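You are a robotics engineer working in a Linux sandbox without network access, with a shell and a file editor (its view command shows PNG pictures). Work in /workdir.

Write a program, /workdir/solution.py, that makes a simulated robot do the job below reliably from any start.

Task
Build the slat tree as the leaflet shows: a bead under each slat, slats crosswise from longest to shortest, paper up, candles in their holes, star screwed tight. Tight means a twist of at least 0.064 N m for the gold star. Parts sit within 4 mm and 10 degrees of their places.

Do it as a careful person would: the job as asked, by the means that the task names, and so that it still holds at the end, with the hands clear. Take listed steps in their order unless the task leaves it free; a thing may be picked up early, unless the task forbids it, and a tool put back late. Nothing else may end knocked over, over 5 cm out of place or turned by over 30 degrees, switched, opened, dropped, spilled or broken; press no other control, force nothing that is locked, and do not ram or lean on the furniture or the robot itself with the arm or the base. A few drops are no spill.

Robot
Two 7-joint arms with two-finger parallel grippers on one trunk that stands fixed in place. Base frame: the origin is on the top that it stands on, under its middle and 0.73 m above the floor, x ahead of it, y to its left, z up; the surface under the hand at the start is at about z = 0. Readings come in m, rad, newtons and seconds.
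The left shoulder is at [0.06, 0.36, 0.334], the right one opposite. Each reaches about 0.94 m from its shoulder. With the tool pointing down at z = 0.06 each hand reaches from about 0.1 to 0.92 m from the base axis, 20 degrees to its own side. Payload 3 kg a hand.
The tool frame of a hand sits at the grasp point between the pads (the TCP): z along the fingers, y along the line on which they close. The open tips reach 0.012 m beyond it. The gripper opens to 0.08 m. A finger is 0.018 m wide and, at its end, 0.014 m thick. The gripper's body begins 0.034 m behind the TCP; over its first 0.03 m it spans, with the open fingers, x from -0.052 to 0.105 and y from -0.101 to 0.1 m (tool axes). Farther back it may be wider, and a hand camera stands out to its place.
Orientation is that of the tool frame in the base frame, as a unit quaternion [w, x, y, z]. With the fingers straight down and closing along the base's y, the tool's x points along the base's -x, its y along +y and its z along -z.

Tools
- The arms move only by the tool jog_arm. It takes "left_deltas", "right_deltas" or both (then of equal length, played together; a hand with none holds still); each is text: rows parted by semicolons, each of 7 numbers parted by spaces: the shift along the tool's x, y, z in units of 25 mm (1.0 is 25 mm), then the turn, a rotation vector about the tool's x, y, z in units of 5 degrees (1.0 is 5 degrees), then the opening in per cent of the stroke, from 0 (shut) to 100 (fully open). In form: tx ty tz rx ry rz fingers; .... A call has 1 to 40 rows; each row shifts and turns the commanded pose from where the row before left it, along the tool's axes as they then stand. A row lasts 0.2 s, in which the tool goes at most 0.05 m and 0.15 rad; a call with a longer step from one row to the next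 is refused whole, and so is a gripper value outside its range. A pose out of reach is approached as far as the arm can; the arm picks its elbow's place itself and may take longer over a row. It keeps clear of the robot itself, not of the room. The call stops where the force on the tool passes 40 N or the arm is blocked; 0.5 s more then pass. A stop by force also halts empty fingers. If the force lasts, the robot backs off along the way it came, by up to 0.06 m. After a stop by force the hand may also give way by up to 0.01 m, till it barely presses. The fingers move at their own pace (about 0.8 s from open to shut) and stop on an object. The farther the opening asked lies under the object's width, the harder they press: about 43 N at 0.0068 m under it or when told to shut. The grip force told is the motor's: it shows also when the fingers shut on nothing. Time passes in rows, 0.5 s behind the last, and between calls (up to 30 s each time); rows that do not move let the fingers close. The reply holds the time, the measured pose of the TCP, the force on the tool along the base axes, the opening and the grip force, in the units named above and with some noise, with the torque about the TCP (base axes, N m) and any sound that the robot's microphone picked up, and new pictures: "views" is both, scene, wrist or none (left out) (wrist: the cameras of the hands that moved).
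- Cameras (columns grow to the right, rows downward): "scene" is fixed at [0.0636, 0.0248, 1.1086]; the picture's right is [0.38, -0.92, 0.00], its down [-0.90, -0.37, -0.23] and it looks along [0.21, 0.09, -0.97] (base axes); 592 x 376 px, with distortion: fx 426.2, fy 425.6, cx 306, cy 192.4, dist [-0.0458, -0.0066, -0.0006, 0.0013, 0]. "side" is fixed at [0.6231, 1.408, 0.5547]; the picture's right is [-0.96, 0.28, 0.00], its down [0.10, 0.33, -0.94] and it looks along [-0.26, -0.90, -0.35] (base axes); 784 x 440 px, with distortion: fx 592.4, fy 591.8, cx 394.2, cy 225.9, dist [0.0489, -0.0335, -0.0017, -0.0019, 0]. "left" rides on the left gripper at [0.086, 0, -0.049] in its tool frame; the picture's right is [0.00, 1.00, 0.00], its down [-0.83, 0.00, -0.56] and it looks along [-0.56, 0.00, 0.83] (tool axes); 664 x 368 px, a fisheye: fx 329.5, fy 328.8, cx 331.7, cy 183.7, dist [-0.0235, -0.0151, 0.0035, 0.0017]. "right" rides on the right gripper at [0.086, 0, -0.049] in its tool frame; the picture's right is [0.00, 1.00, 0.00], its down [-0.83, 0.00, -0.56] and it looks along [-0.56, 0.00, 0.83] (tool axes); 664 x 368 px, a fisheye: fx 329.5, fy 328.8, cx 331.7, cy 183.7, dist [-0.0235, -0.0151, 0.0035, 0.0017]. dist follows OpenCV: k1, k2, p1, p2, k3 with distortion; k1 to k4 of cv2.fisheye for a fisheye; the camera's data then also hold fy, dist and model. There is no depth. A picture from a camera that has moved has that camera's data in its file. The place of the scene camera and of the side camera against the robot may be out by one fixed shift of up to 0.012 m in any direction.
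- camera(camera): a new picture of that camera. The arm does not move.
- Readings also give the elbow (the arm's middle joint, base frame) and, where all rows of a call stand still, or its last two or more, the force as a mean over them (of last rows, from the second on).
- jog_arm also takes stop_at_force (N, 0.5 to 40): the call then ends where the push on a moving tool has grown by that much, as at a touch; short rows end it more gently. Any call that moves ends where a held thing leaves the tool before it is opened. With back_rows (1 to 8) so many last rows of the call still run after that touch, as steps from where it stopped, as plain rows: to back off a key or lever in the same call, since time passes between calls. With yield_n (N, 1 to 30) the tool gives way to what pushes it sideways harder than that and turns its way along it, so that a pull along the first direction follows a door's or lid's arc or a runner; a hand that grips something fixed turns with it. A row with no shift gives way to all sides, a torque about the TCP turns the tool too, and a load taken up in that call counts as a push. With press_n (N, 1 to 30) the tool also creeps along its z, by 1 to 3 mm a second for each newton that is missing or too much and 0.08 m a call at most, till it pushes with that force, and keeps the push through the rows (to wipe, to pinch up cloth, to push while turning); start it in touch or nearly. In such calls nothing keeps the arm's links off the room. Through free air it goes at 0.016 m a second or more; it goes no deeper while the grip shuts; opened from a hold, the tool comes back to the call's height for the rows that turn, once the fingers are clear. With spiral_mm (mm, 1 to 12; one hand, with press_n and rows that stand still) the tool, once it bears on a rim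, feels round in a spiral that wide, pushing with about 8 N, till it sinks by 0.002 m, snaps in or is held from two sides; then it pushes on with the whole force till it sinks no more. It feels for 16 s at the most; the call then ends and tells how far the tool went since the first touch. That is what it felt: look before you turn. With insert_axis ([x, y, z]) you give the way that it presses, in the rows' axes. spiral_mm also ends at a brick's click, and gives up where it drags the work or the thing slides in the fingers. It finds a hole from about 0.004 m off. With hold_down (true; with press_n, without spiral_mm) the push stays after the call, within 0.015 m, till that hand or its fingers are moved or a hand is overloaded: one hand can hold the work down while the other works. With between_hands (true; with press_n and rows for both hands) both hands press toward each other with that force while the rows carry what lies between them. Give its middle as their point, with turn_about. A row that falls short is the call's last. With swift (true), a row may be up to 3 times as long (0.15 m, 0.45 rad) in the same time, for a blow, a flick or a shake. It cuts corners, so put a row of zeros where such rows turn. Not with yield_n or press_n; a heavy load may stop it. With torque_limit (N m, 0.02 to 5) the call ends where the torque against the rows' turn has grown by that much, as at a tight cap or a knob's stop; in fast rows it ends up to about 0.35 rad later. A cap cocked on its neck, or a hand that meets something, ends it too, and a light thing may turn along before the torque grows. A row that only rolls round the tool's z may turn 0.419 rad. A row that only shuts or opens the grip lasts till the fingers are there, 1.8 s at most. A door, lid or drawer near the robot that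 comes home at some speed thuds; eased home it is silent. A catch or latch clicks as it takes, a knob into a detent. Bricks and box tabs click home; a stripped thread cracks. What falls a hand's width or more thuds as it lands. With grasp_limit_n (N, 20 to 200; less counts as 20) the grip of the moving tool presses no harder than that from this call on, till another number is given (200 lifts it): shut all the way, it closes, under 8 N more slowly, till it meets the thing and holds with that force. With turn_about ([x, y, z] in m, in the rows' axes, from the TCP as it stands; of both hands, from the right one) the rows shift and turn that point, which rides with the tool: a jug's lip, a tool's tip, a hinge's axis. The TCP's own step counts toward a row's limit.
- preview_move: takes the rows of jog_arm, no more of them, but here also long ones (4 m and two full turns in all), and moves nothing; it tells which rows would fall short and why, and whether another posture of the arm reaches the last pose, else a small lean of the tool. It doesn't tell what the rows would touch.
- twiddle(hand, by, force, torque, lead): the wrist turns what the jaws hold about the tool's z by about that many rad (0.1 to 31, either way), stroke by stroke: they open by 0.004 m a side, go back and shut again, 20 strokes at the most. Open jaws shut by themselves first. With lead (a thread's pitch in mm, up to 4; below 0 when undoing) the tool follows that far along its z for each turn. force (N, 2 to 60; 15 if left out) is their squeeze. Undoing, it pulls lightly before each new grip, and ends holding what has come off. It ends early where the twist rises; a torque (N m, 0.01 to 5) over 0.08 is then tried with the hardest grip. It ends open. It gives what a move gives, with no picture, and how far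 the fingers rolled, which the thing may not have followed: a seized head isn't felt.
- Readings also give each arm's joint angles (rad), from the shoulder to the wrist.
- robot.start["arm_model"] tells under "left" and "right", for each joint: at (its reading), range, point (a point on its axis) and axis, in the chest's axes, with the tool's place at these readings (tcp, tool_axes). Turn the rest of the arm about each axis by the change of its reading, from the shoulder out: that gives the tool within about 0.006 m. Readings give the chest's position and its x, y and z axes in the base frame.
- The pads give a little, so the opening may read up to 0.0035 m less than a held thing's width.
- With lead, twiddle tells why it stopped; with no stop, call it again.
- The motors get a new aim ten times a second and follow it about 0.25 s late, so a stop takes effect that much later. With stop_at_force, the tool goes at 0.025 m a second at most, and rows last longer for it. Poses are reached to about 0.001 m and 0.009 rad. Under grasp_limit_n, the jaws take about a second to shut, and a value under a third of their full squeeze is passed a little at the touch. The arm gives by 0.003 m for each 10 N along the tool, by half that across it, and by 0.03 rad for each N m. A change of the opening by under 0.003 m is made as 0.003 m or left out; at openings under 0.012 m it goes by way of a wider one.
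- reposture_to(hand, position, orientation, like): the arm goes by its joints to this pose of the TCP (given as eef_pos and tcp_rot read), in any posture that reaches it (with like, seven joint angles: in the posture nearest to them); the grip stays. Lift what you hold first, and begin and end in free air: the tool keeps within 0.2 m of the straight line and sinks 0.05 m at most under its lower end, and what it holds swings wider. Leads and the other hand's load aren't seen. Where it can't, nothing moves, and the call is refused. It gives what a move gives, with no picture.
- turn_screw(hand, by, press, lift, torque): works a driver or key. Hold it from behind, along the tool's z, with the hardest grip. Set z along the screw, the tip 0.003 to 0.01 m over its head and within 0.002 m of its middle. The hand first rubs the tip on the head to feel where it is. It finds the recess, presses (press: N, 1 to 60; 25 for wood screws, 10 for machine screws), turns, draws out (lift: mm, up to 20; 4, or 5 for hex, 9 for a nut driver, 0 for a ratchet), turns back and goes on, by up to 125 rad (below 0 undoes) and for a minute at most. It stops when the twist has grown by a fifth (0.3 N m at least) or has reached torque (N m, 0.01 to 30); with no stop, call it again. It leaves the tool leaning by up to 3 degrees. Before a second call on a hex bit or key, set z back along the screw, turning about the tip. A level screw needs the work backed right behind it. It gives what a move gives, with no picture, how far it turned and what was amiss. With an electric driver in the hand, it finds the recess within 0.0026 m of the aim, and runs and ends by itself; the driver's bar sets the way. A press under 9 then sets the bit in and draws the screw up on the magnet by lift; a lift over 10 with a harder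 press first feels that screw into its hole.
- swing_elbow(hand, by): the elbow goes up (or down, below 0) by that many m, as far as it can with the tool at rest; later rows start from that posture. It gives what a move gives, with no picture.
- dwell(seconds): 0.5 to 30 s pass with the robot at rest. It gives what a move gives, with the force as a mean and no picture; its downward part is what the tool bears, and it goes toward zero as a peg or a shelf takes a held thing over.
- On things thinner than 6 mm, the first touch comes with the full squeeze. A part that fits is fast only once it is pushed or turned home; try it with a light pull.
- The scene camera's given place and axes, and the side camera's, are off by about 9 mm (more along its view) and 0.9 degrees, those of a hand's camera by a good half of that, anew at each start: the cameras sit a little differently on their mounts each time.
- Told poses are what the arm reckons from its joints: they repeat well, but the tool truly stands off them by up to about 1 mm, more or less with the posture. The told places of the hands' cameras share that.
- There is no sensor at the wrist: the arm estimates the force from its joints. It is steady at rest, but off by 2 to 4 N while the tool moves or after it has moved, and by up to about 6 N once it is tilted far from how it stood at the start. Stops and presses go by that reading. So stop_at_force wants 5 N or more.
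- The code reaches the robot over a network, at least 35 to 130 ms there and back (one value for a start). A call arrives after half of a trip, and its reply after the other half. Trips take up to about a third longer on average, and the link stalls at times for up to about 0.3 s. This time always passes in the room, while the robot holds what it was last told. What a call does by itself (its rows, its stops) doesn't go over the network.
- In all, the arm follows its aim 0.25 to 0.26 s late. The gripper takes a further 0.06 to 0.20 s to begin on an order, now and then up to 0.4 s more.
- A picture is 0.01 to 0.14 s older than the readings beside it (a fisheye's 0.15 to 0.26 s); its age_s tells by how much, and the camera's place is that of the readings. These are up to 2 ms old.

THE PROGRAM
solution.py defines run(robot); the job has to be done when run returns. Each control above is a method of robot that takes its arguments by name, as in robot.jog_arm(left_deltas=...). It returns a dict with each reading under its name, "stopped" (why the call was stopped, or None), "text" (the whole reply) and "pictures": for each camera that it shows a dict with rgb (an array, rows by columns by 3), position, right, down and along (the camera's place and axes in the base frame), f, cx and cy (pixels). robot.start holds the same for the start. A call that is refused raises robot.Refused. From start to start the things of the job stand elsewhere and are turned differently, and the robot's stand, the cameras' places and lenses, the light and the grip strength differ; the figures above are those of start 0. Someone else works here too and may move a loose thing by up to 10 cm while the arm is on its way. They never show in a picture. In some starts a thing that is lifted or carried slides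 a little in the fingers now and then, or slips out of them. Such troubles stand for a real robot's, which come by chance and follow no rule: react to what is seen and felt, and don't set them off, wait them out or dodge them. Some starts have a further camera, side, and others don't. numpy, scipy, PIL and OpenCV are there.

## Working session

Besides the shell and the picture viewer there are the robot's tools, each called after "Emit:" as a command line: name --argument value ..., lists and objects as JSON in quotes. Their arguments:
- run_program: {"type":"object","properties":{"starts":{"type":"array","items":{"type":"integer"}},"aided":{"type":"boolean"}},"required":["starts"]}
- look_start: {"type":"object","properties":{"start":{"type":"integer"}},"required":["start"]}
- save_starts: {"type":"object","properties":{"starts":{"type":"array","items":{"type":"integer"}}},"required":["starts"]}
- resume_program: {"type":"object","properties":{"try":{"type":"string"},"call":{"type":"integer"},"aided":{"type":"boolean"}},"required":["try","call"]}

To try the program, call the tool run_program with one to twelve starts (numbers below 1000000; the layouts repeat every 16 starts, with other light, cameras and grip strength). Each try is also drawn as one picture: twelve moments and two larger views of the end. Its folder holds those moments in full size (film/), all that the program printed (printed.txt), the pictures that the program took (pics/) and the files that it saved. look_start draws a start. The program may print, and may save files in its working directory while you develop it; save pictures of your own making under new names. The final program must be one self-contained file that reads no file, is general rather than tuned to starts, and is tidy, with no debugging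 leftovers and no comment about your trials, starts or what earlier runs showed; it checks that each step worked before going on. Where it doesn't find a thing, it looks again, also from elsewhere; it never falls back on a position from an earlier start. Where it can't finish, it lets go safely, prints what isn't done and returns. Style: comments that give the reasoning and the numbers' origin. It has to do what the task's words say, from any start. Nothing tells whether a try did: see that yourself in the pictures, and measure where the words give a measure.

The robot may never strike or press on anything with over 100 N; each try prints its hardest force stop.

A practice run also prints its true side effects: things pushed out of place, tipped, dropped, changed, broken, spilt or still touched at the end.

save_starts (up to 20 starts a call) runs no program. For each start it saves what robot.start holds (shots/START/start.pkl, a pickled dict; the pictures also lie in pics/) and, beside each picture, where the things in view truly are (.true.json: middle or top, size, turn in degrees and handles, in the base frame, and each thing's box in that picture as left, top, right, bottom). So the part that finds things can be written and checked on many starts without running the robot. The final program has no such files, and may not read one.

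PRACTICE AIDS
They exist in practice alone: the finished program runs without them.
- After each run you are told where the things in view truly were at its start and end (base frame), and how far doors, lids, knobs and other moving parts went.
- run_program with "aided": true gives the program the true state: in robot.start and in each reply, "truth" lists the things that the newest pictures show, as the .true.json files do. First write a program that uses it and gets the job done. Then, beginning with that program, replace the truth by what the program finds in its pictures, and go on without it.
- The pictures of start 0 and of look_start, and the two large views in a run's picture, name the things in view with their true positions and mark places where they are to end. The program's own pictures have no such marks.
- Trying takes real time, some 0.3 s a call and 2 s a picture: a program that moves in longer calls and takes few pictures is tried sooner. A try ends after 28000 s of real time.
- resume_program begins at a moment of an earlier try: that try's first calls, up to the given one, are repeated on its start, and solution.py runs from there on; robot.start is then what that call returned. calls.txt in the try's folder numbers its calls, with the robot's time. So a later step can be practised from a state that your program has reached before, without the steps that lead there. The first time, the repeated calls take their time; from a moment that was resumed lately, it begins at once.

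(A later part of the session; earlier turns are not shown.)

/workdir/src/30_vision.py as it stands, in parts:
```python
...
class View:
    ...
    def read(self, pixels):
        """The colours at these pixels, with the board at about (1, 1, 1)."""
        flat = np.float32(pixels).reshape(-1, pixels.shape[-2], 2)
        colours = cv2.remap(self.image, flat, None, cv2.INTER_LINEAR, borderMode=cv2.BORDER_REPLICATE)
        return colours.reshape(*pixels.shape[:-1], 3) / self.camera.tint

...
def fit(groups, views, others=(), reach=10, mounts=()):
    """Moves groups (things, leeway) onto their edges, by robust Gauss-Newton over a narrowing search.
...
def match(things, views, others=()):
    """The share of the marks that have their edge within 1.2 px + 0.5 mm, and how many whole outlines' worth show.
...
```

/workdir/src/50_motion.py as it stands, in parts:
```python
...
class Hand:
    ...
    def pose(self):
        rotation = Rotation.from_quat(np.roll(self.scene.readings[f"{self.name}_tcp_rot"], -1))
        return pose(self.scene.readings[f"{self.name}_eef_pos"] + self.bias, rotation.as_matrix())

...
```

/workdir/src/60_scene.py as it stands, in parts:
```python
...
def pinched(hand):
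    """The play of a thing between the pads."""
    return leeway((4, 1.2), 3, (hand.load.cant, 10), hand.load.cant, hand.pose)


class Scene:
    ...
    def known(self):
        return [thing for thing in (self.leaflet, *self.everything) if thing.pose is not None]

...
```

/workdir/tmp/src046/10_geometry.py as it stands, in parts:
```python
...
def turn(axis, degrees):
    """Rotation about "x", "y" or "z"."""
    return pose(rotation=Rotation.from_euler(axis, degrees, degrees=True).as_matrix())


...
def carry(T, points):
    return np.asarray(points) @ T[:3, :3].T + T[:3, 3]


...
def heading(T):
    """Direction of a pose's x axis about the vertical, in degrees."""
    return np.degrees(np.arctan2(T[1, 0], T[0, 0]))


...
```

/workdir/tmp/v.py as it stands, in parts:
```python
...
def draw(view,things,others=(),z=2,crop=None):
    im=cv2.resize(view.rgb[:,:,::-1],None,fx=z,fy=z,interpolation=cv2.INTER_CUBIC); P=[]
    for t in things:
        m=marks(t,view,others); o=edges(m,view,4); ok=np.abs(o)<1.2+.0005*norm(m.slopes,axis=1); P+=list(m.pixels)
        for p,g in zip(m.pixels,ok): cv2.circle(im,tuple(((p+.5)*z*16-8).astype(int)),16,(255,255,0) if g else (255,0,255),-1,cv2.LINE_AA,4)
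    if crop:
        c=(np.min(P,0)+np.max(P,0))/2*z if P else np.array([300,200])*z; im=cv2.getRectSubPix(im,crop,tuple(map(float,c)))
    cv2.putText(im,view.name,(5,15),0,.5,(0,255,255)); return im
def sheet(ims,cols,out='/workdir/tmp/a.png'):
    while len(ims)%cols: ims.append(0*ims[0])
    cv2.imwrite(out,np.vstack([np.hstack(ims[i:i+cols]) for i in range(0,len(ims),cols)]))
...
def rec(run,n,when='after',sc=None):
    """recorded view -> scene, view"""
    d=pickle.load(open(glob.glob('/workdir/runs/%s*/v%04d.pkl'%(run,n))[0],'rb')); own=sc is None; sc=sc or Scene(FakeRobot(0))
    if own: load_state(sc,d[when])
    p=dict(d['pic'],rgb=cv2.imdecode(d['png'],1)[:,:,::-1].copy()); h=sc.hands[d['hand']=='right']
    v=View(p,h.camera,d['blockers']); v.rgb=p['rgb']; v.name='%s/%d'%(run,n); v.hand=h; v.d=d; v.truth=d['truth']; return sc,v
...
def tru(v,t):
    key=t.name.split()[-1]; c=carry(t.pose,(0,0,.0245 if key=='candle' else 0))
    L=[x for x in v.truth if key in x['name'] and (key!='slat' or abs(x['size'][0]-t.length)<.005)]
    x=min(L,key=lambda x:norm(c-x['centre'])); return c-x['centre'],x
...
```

```bash
cd /workdir && cut -c1-170 runs/049_start321/log.txt | grep -v "^       off" | grep -v " repo \| camera " | sed -n 8,150p
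```

```text
   #492 jog_ l t=940 [406.4  -4.2  46.3] F [ 0.1 -2.1  1.5] Tz 0.01 gap 9.7  
   #493 jog_ l t=941 [406.1  -4.1 104.8] F [ 0.3 -2.5 -0.4] Tz -0.17 gap 9.5  
     fit candle True 0.93/0.72 [435.4 318.4 117.6] h85.3 ERR [-2.3 -0.4 -0. ] tilt 4/0
     tree 1 0.78/0.19 [360.6 281.3  10. ] h25.2 tilt 0.11 held-rod(tool) [ 77.8  -1.8 -31.2] grip [11.3  0.  35.3]
   #498 jog_ l t=947 [437.7 325.3 143.1] F [ 0.9 -2.6  0.1] Tz -0.17 gap 9.5  
   #499 jog_ l t=948 [438.4 325.5 134.3] F [-0.3 -2.3  0.6] Tz -0.04 gap 9.5  
     fit 200 mm slat True 0.96/0.39 [359.7 281.4  93.9] h25.1 ERR [-0.3  1.4  0.9] tilt 1/1 yaw 0.1
   #502 jog_ l t=950 [437.5 324.8 144.4] F [ 0.3 -2.  -2.1] Tz -0.12 gap 9.5  
     felt foot [-0.2  0.1  0.5] hole [-0.2  0.  -1.4]
  FORCED
   #503 jog_ l t=951 [439.1 317.8 141.4] F [-1.2 -1.3  1. ] Tz -0.07 gap 9.5  
   #504 jog_ l t=954 [440.8 317.9 124.4] F [1.4 0.  2.7] Tz 0.00 gap 10.0 stop_=12 STOP stopped in row 14 (left hand): the force on the tool changed by as much as was ask
   #505 jog_ l t=955 [437.5 318.2 126. ] F [ 1.3 -2.9  2.2] Tz -0.08 gap 10.0  
     fit 200 mm slat True 0.97/0.46 [360.  280.9  93.8] h25.4 ERR [ 0.   0.9 -0.2] tilt 6/7 yaw -0.6
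     pressed 9.0
   #508 jog_ l t=958 [438.  316.6 152.5] F [ 0.  -2.5 -1.2] Tz -0.12 gap 10.0  
     fit candle True 0.68/0.83 0.84/0.80 [446.  320.8 117.3] h85.7 ERR [6.3 3.8 0.2] tilt 12/6
     tree 1 0.83/0.19 [361.2 281.2  10. ] h25.1 tilt 0.01 held-rod(tool) [ 86.6   0.1 -35.4] grip [21.7  0.3 28.5]
  TROUBLE the candle's hole is out of the left hand's reach
     tree 8 0.82/0.98 [359.4 281.3  10. ] h25.4 tilt 0.02 held-rod(tool) [-708.6  191.8    0.9] grip [21.6  0.2 28.6]
     fit rack True 0.68/4.35 [404.3  15.7   9. ] h89.8 
     fit star True 0.95/6.00 [276.3  10.8  21.2] h-45.1 
     fit candle True 0.78/2.85 [403.2 -89.1   9. ] h88.5 ERR [  -0.7 -277.1  -52.5] tilt 0/1
     fit candle True 0.80/3.36 [402.6 -47.4   9.4] h89.0 ERR [  -0.7 -235.4  -52.1] tilt 2/1
  surveyed 66s missing [] 12 3
STEP 12 3 call 536 t=1003 real 179 cpu 15
  FORCED LAY 34.30058485129378
  == lay_aside
     way candle 0.7s right cost 11.0 grasp 0.0 lean 22 yaw 60
   #542 jog_ l t=1022 [519.4 -17.   45.9] F [-0.3 -1.2  3.6] Tz 0.15 gap 10.0 stop_=6  
   #543 jog_ l t=1023 [519.4 -17.   45.9] F [-0.2 -1.   3.6] Tz 0.15 gap 24.0  
   #544 jog_ l t=1024 [519.9 -16.8  95.1] F [-0.5 -1.7  1.2] Tz 0.06 gap 24.0  
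     way candle 3.5s left cost 3.9 grasp 0.0 lean 23 yaw -136
     way candle 2.4s left cost 3.0 grasp 0.0 lean 22 yaw 120
     fit candle False 0.22/1.00  
     fit candle True 0.95/1.00 [517.   -8.4  15.1] h-54.5 ERR [ 0.3 -0.3  0.5] tilt 89/90
     way candle 0.9s right cost 15.0 grasp 3.0 lean 0 yaw -78
     fit candle True 0.93/1.00 [516.7  -7.3  14.8] h14.3 ERR [ 0.1  0.8 -1.5] tilt 93/90
   #555 jog_ r t=1048 [518.8 -15.2  81.8] F [ 1.  -0.1 -1. ] Tz -0.13 gap 23.8  
   #556 jog_ r t=1054 [519.1 -14.4  22.4] F [ 1.1 -1.7 -1.6] Tz 0.01 gap 23.8 stop_=10  
   #557 jog_ r t=1055 [519.1 -14.4  22.4] F [ 1.  -1.7 -1.5] Tz 0.00 gap 9.7  
   #558 jog_ r t=1057 [518.5 -15.8  81.7] F [ 2.  1. -2.] Tz -0.19 gap 9.7  
  == hand_over
     fit candle True 0.74/1.30 [430.1 101.8 368.7] h132.0 ERR [-0.6  0.1 -0.7] tilt 44/46
     fit candle True 0.97/0.81 [430.2 102.  368.6] h132.0 ERR [-0.5  0.3 -0.8] tilt 44/46
   #569 jog_ l t=1080 [469.4 183.4 420.8] F [ 0.2  1.  -0.9] Tz -0.19 gap 24.0  
   #570 jog_ l t=1086 [441.  126.1 392.1] F [0.9 0.  1.3] Tz -0.22 gap 24.0 stop_=10  
   #571 jog_ l t=1087 [441.6 125.6 392. ] F [ 1.8 -1.3  0.8] Tz -0.18 gap 10.0  
   #572 jog_ r t=1088 [430.3  99.7 379.7] F [ 0.7  0.3 -1.6] Tz 0.14 gap 23.8  
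   #573 jog_ r t=1090 [405.8  49.1 435.7] F [ 0.5  1.7 -1.7] Tz 0.12 gap 23.8  
     fit candle True 0.95/0.68 [436.9 318.5 116.5] h85.5 ERR [-2.9 -0.8  0. ] tilt 2/2
     tree 1 0.84/0.20 [361.3 281.5   9.9] h25.4 tilt 0.01 held-rod(tool) [ 77.9  -0.8 -31.7] grip [ 9.6 -0.  34. ]
   #580 jog_ l t=1100 [440.  327.  141.2] F [ 0.2 -2.4  0.2] Tz 0.01 gap 10.0  
   #581 jog_ l t=1101 [439.4 326.1 130.1] F [-0.2 -1.6  2.3] Tz -0.01 gap 10.0  
     fit 200 mm slat True 0.94/0.39 [360.  281.2  93.6] h25.5 ERR [0.  1.2 0.6] tilt 2/2 yaw -0.5
   #584 jog_ l t=1103 [439.3 326.1 140.5] F [ 0.3 -2.8 -0.3] Tz -0.14 gap 10.0  
     felt foot [1.4 0.1 1.3] hole [-1.   0.   0.1]
  FORCED
   #585 jog_ l t=1104 [438.3 318.  138.7] F [-1.1 -1.   0.1] Tz 0.04 gap 10.0  
   #586 jog_ l t=1107 [440.2 318.3 124. ] F [-0.3 -1.   3.3] Tz 0.01 gap 10.0 stop_=12 STOP stopped in row 13 (left hand): the force on the tool changed by as much as was
   #587 jog_ l t=1108 [437.1 318.  124. ] F [1.  1.8 4.1] Tz -0.05 gap 10.0  
     fit 200 mm slat True 0.97/0.45 [359.9 280.9  93.4] h25.5 ERR [-0.1  0.9 -0.6] tilt 7/8 yaw -0.5
     pressed 11.4
   #590 jog_ l t=1111 [437.8 317.6 148.9] F [-0.2 -2.1 -0.9] Tz -0.15 gap 10.0  
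     fit candle True 0.93/0.63 [432.6 315.9 113.6] h85.5 ERR [-2.1  0.   0.1] tilt 1/3
     tree 1 0.85/0.19 [361.4 281.3   9.8] h25.5 tilt 0.04 held-rod(tool) [ 73.5  -0.5 -29. ] grip [ 8.  -0.2 34.2]
   #594 jog_ l t=1114 [441.9 326.6 140.1] F [-0.5 -1.9  1.2] Tz -0.07 gap 10.0  
   #595 jog_ l t=1115 [441.4 327.9 130.4] F [-0.3 -2.5  1.7] Tz -0.10 gap 10.0  
     fit 200 mm slat True 0.96/0.39 [360.3 280.9  93.5] h25.7 ERR [0.3 0.9 0.5] tilt 2/2 yaw -0.3
   #598 jog_ l t=1117 [441.5 326.5 139.6] F [ 0.2  0.  -1.6] Tz -0.13 gap 10.0  
     felt foot [ 2.2 -0.6  1.3] hole [-0.9  0.   0.5]
   #599 jog_ l t=1118 [440.7 319.7 138.2] F [-1.   0.5  0.9] Tz -0.10 gap 10.0  
   #600 jog_ l t=1123 [442.3 319.8 123.7] F [-0.2 -1.3 -2. ] Tz -0.09 gap 10.0 stop_=12  
     fit 200 mm slat True 0.93/0.30 [360.  280.6  93.5] h25.6 ERR [-0.   0.6  0.5] tilt 0/0 yaw -0.4
     pressed 0.2
   #603 jog_ l t=1125 [442.3 319.9 123.7] F [-0.4 -1.2 -2.2] Tz -0.09 gap 24.0  
   #604 jog_ l t=1127 [442.  319.7 153.9] F [ 0.4 -2.  -0.9] Tz -0.17 gap 24.0 stop_=20  
     tree 1 0.78/0.25 [361.1 281.2   9.8] h25.5 tilt 0.04 
     fit candle True 0.94/0.76 [439.5 318.9  87.1] h25.6 ERR [-0.4  1.  -1.4] tilt 0/5
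STEP 12 4 call 606 t=1128 real 454 cpu 35
     way candle 1.5s right cost 4.2 grasp 0.0 lean 23 yaw -136
     way candle 0.9s right cost 4.2 grasp 0.0 lean 23 yaw -136
     fit candle True 0.96/0.77 [407.2 -43.3   9.7] h91.6 ERR [   1.5 -233.1  -52. ] tilt 6/1
   #613 jog_ r t=1145 [405.8 -47.2 105. ] F [ 1.4  0.1 -2.2] Tz -0.09 gap 23.8  
   #614 jog_ r t=1151 [406.7 -47.2  45.4] F [ 1.2 -0.3 -2.1] Tz 0.09 gap 23.8 stop_=10  
   #615 jog_ r t=1152 [406.7 -47.   45.5] F [ 1.2 -0.6 -1.9] Tz 0.03 gap 10.0  
   #616 jog_ r t=1153 [406.  -46.9 104.4] F [ 1.5 -0.5 -2.3] Tz -0.28 gap 10.0  
     fit candle True 0.87/0.78 [391.4 218.7 143.6] h-19.1 ERR [-13.5  31.4  82. ] tilt 3/1
     tree 1 0.89/0.19 [360.1 280.7  10. ] h25.3 tilt 0.09 held-rod(tool) [ 64.5  -1.  -26.2] grip [10.9 -0.1 35.8]
   #620 jog_ r t=1159 [385.7 209.7 169.3] F [ 1.4  0.6 -0.6] Tz 0.22 gap 10.0  
   #621 jog_ r t=1160 [385.3 210.4 158.3] F [ 1.7  0.4 -1.6] Tz 0.34 gap 10.0  
     fit 170 mm slat True 0.95/0.23 [359.  281.5 120.5] h115.6 ERR [-1.   1.5  0.5] tilt 3/3 yaw -0.4
   #624 jog_ r t=1162 [386.1 210.8 168.7] F [ 1.  -0.7 -2.5] Tz -0.10 gap 10.0  
     felt foot [-0.5  0.1  0.1] hole [-0.6 -0.6 -0.2]
   #625 jog_ r t=1163 [391.1 213.2 167.4] F [ 2.1  1.2 -1.6] Tz 0.21 gap 10.0  
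   #626 jog_ r t=1167 [391.7 212.6 153.1] F [ 0.8  0.3 -1.8] Tz -0.02 gap 10.0 stop_=12  
     fit 170 mm slat True 0.94/0.23 [358.9 281.8 120.6] h115.5 ERR [-1.1  1.8  0.6] tilt 1/1 yaw 0.5
   #629 jog_ r t=1174 [391.5 212.  152.2] F [ 0.9  0.7 -2.3] Tz -0.07 gap 10.0 stop_=12  
     fit 170 mm slat True 0.87/0.21 [358.6 281.7 120.6] h115.0 ERR [-1.4  1.7  0.6] tilt 0/0 yaw -0.0
     pressed -0.6
   #632 jog_ r t=1176 [391.5 212.  152.6] F [ 1.1  0.8 -2. ] Tz -0.01 gap 24.0  
   #633 jog_ r t=1178 [391.5 211.9 182.9] F [ 0.8  1.2 -2.4] Tz -0.02 gap 24.0 stop_=20  
     tree 1 0.92/0.26 [360.1 280.9  10.1] h25.4 tilt 0.05 
     fit candle True 0.96/0.61 [389.8 215.5 114.7] h114.6 ERR [-14.1  27.4  53.2] tilt 0/1
STEP 12 5 call 635 t=1179 real 635 cpu 39
     way candle 7.0s right cost 19.6 grasp 0.0 lean 22 yaw 163
     way candle 7.6s right cost 19.6 grasp 0.0 lean 22 yaw 163
     way candle 3.7s left cost 5.2 grasp 0.0 lean 22 yaw 163
     way candle 7.5s right cost 19.6 grasp 0.0 lean 22 yaw 163
     way candle 3.9s left cost 4.3 grasp 0.0 lean 22 yaw 163
     way candle 3.7s right cost 7.1 grasp 0.8 lean 14 yaw 133
     way candle 3.7s left cost 4.3 grasp 0.0 lean 22 yaw 163
     way candle 3.9s right cost 4.6 grasp 0.0 lean 22 yaw 163
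  == swivel 60 [0. 0. 0.]
   #636 jog_ r t=1210 [391.5 212.  182.7] F [ 0.9  1.3 -2.3] Tz -0.01 gap 73.5  
   #639 jog_ r t=1214 [360.7 281.2 305.1] F [ 1.5 -0.3 -2.5] Tz -0.14 gap 73.5  
     tree 1 0.85/0.15 [359.8 281.    9.5] h25.4 tilt 0.07 
   #642 jog_ r t=1219 [359.6 280.3 208.7] F [ 1.4 -0.1 -1.3] Tz -0.06 gap 73.5  
   #643 jog_ r t=1220 [359.5 280.2 208.6] F [ 1.6 -0.3 -1.4] Tz -0.05 gap 29.5  
   #644 jog_ r t=1224 [359.3 280.3 208.7] F [ 1.9 -0.4 -1.5] Tz -0.07 gap 29.5  
   #645 jog_ r t=1225 [359.3 280.3 208.7] F [ 1.6  0.9 -1.6] Tz -0.11 gap 42.5  
   #646 jog_ r t=1228 [359.2 280.2 269.5] F [ 1.7  0.1 -3.2] Tz -0.16 gap 42.5 stop_=20  
     placed 0.80/0.21 0.80/0.21 0.50/0.21 [359.2 281.2   9.5] h-29.0 true ['-29', '-29']
     way candle 3.8s left cost 4.5 grasp 0.0 lean 22 yaw 163
     fit candle True 0.90/0.79 [408.3 -90.7   9.5] h91.9 ERR [  96.  -281.3  -52.2] tilt 6/1
   #656 jog_ l t=1248 [406.9 -90.3 105.8] F [ 0.3 -0.2  0.4] Tz 0.10 gap 24.0  
   #657 jog_ l t=1254 [407.  -90.9  45.9] F [-1.  -1.8  2.8] Tz 0.02 gap 24.0 stop_=10  
   #658 jog_ l t=1255 [407.  -90.9  46. ] F [-0.8 -1.7  2.9] Tz 0.03 gap 9.7  
   #659 jog_ l t=1256 [406.8 -91.  105.2] F [ 0.6 -1.4 -0.8] Tz -0.02 gap 9.7  
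     fit candle True 0.80/0.73 [393.2 342.  143. ] h165.4 ERR [-16.6 -27.2  81.5] tilt 1/2
     tree 1 0.87/0.19 [359.3 281.7   9.8] h-29.2 tilt 0.05 held-rod(tool) [ 64.4  -0.2 -25.7] grip [10.3 -0.2 35.6]
   #664 jog_ l t=1263 [403.  341.8 169.4] F [-1.3 -2.2 -1.6] Tz 0.03 gap 9.5  
   #665 jog_ l t=1264 [402.2 341.9 159. ] F [ 1.3 -1.2  0.3] Tz 0.04 gap 9.5  
     fit 170 mm slat True 0.95/0.25 [359.1 281.  120.3] h60.0 ERR [0.1 1.  0.3] tilt 3/4 yaw -0.0
   #668 jog_ l t=1266 [403.  340.9 169.2] F [ 0.9 -2.7 -2.2] Tz -0.13 gap 9.5  
     felt foot [-0.6 -0.  -0.1] hole [-0.1 -0.3 -0.2]
  FORCED
   #669 jog_ l t=1267 [397.9 347.8 167.5] F [ 1.5 -1.7 -0.7] Tz -0.07 gap 9.5  
   #670 jog_ l t=1270 [399.6 349.3 152. ] F [-0.6 -2.2  1.7] Tz -0.01 gap 9.5 stop_=12 STOP stopped in row 12 (left hand): the force on the tool changed by as much as was
   #671 jog_ l t=1270 [398.2 348.2 152.5] F [ 0.1 -1.6  2.3] Tz -0.11 gap 9.5  
     fit 170 mm slat True 0.68/0.23 0.50/0.22 0.94/0.23 [359.2 281.  120.3] h59.7 ERR [ 0.2 -0.  -0.7] tilt 7/8 yaw 0.7
     pressed 7.8
   #674 jog_ l t=1273 [398.1 347.7 179.9] F [-0.3 -2.  -2.8] Tz -0.10 gap 9.5  
```

View /workdir/runs/049_start321/film.png

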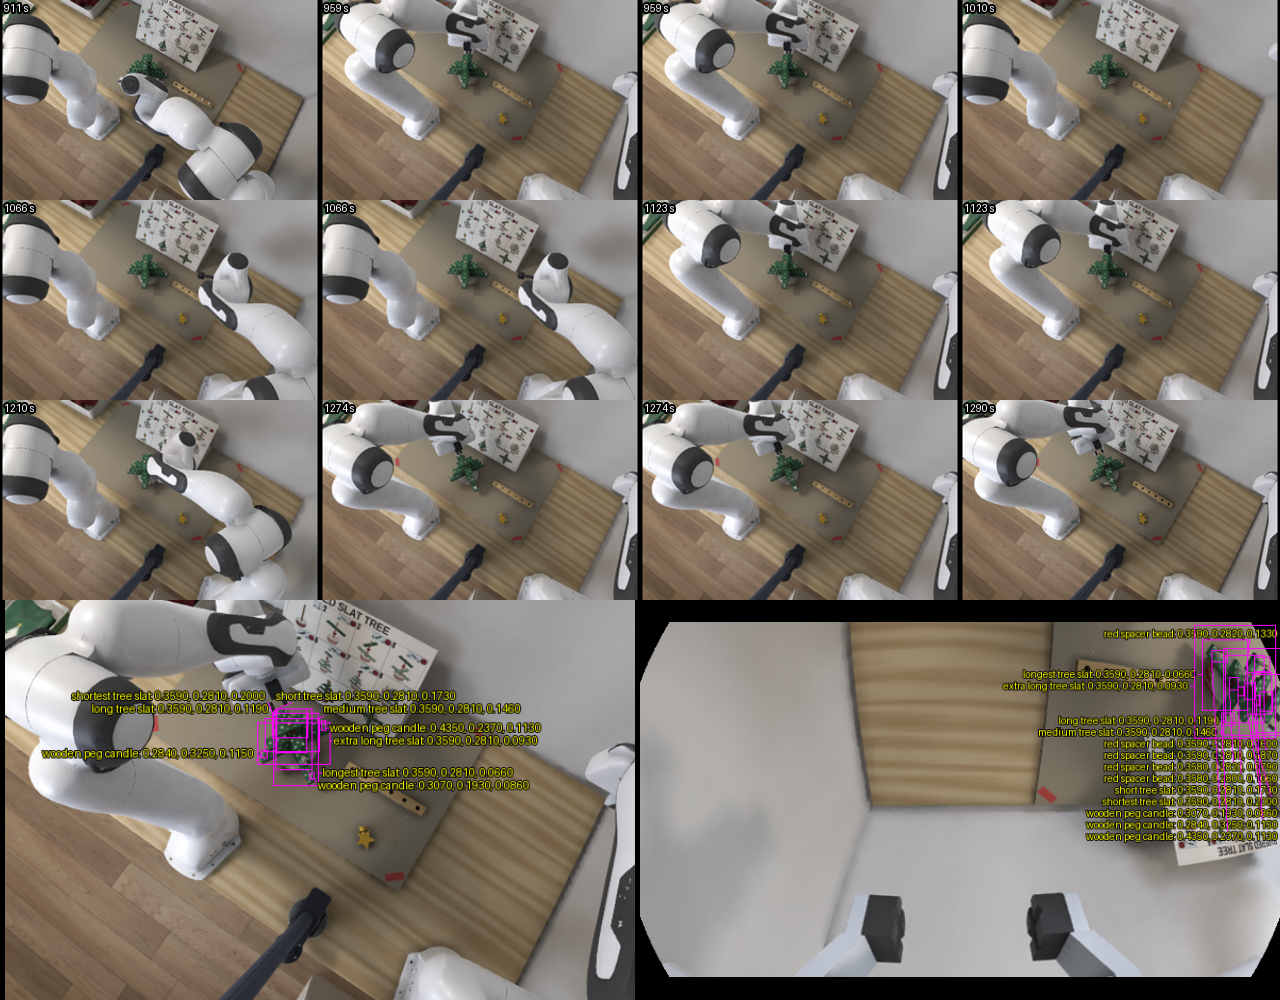

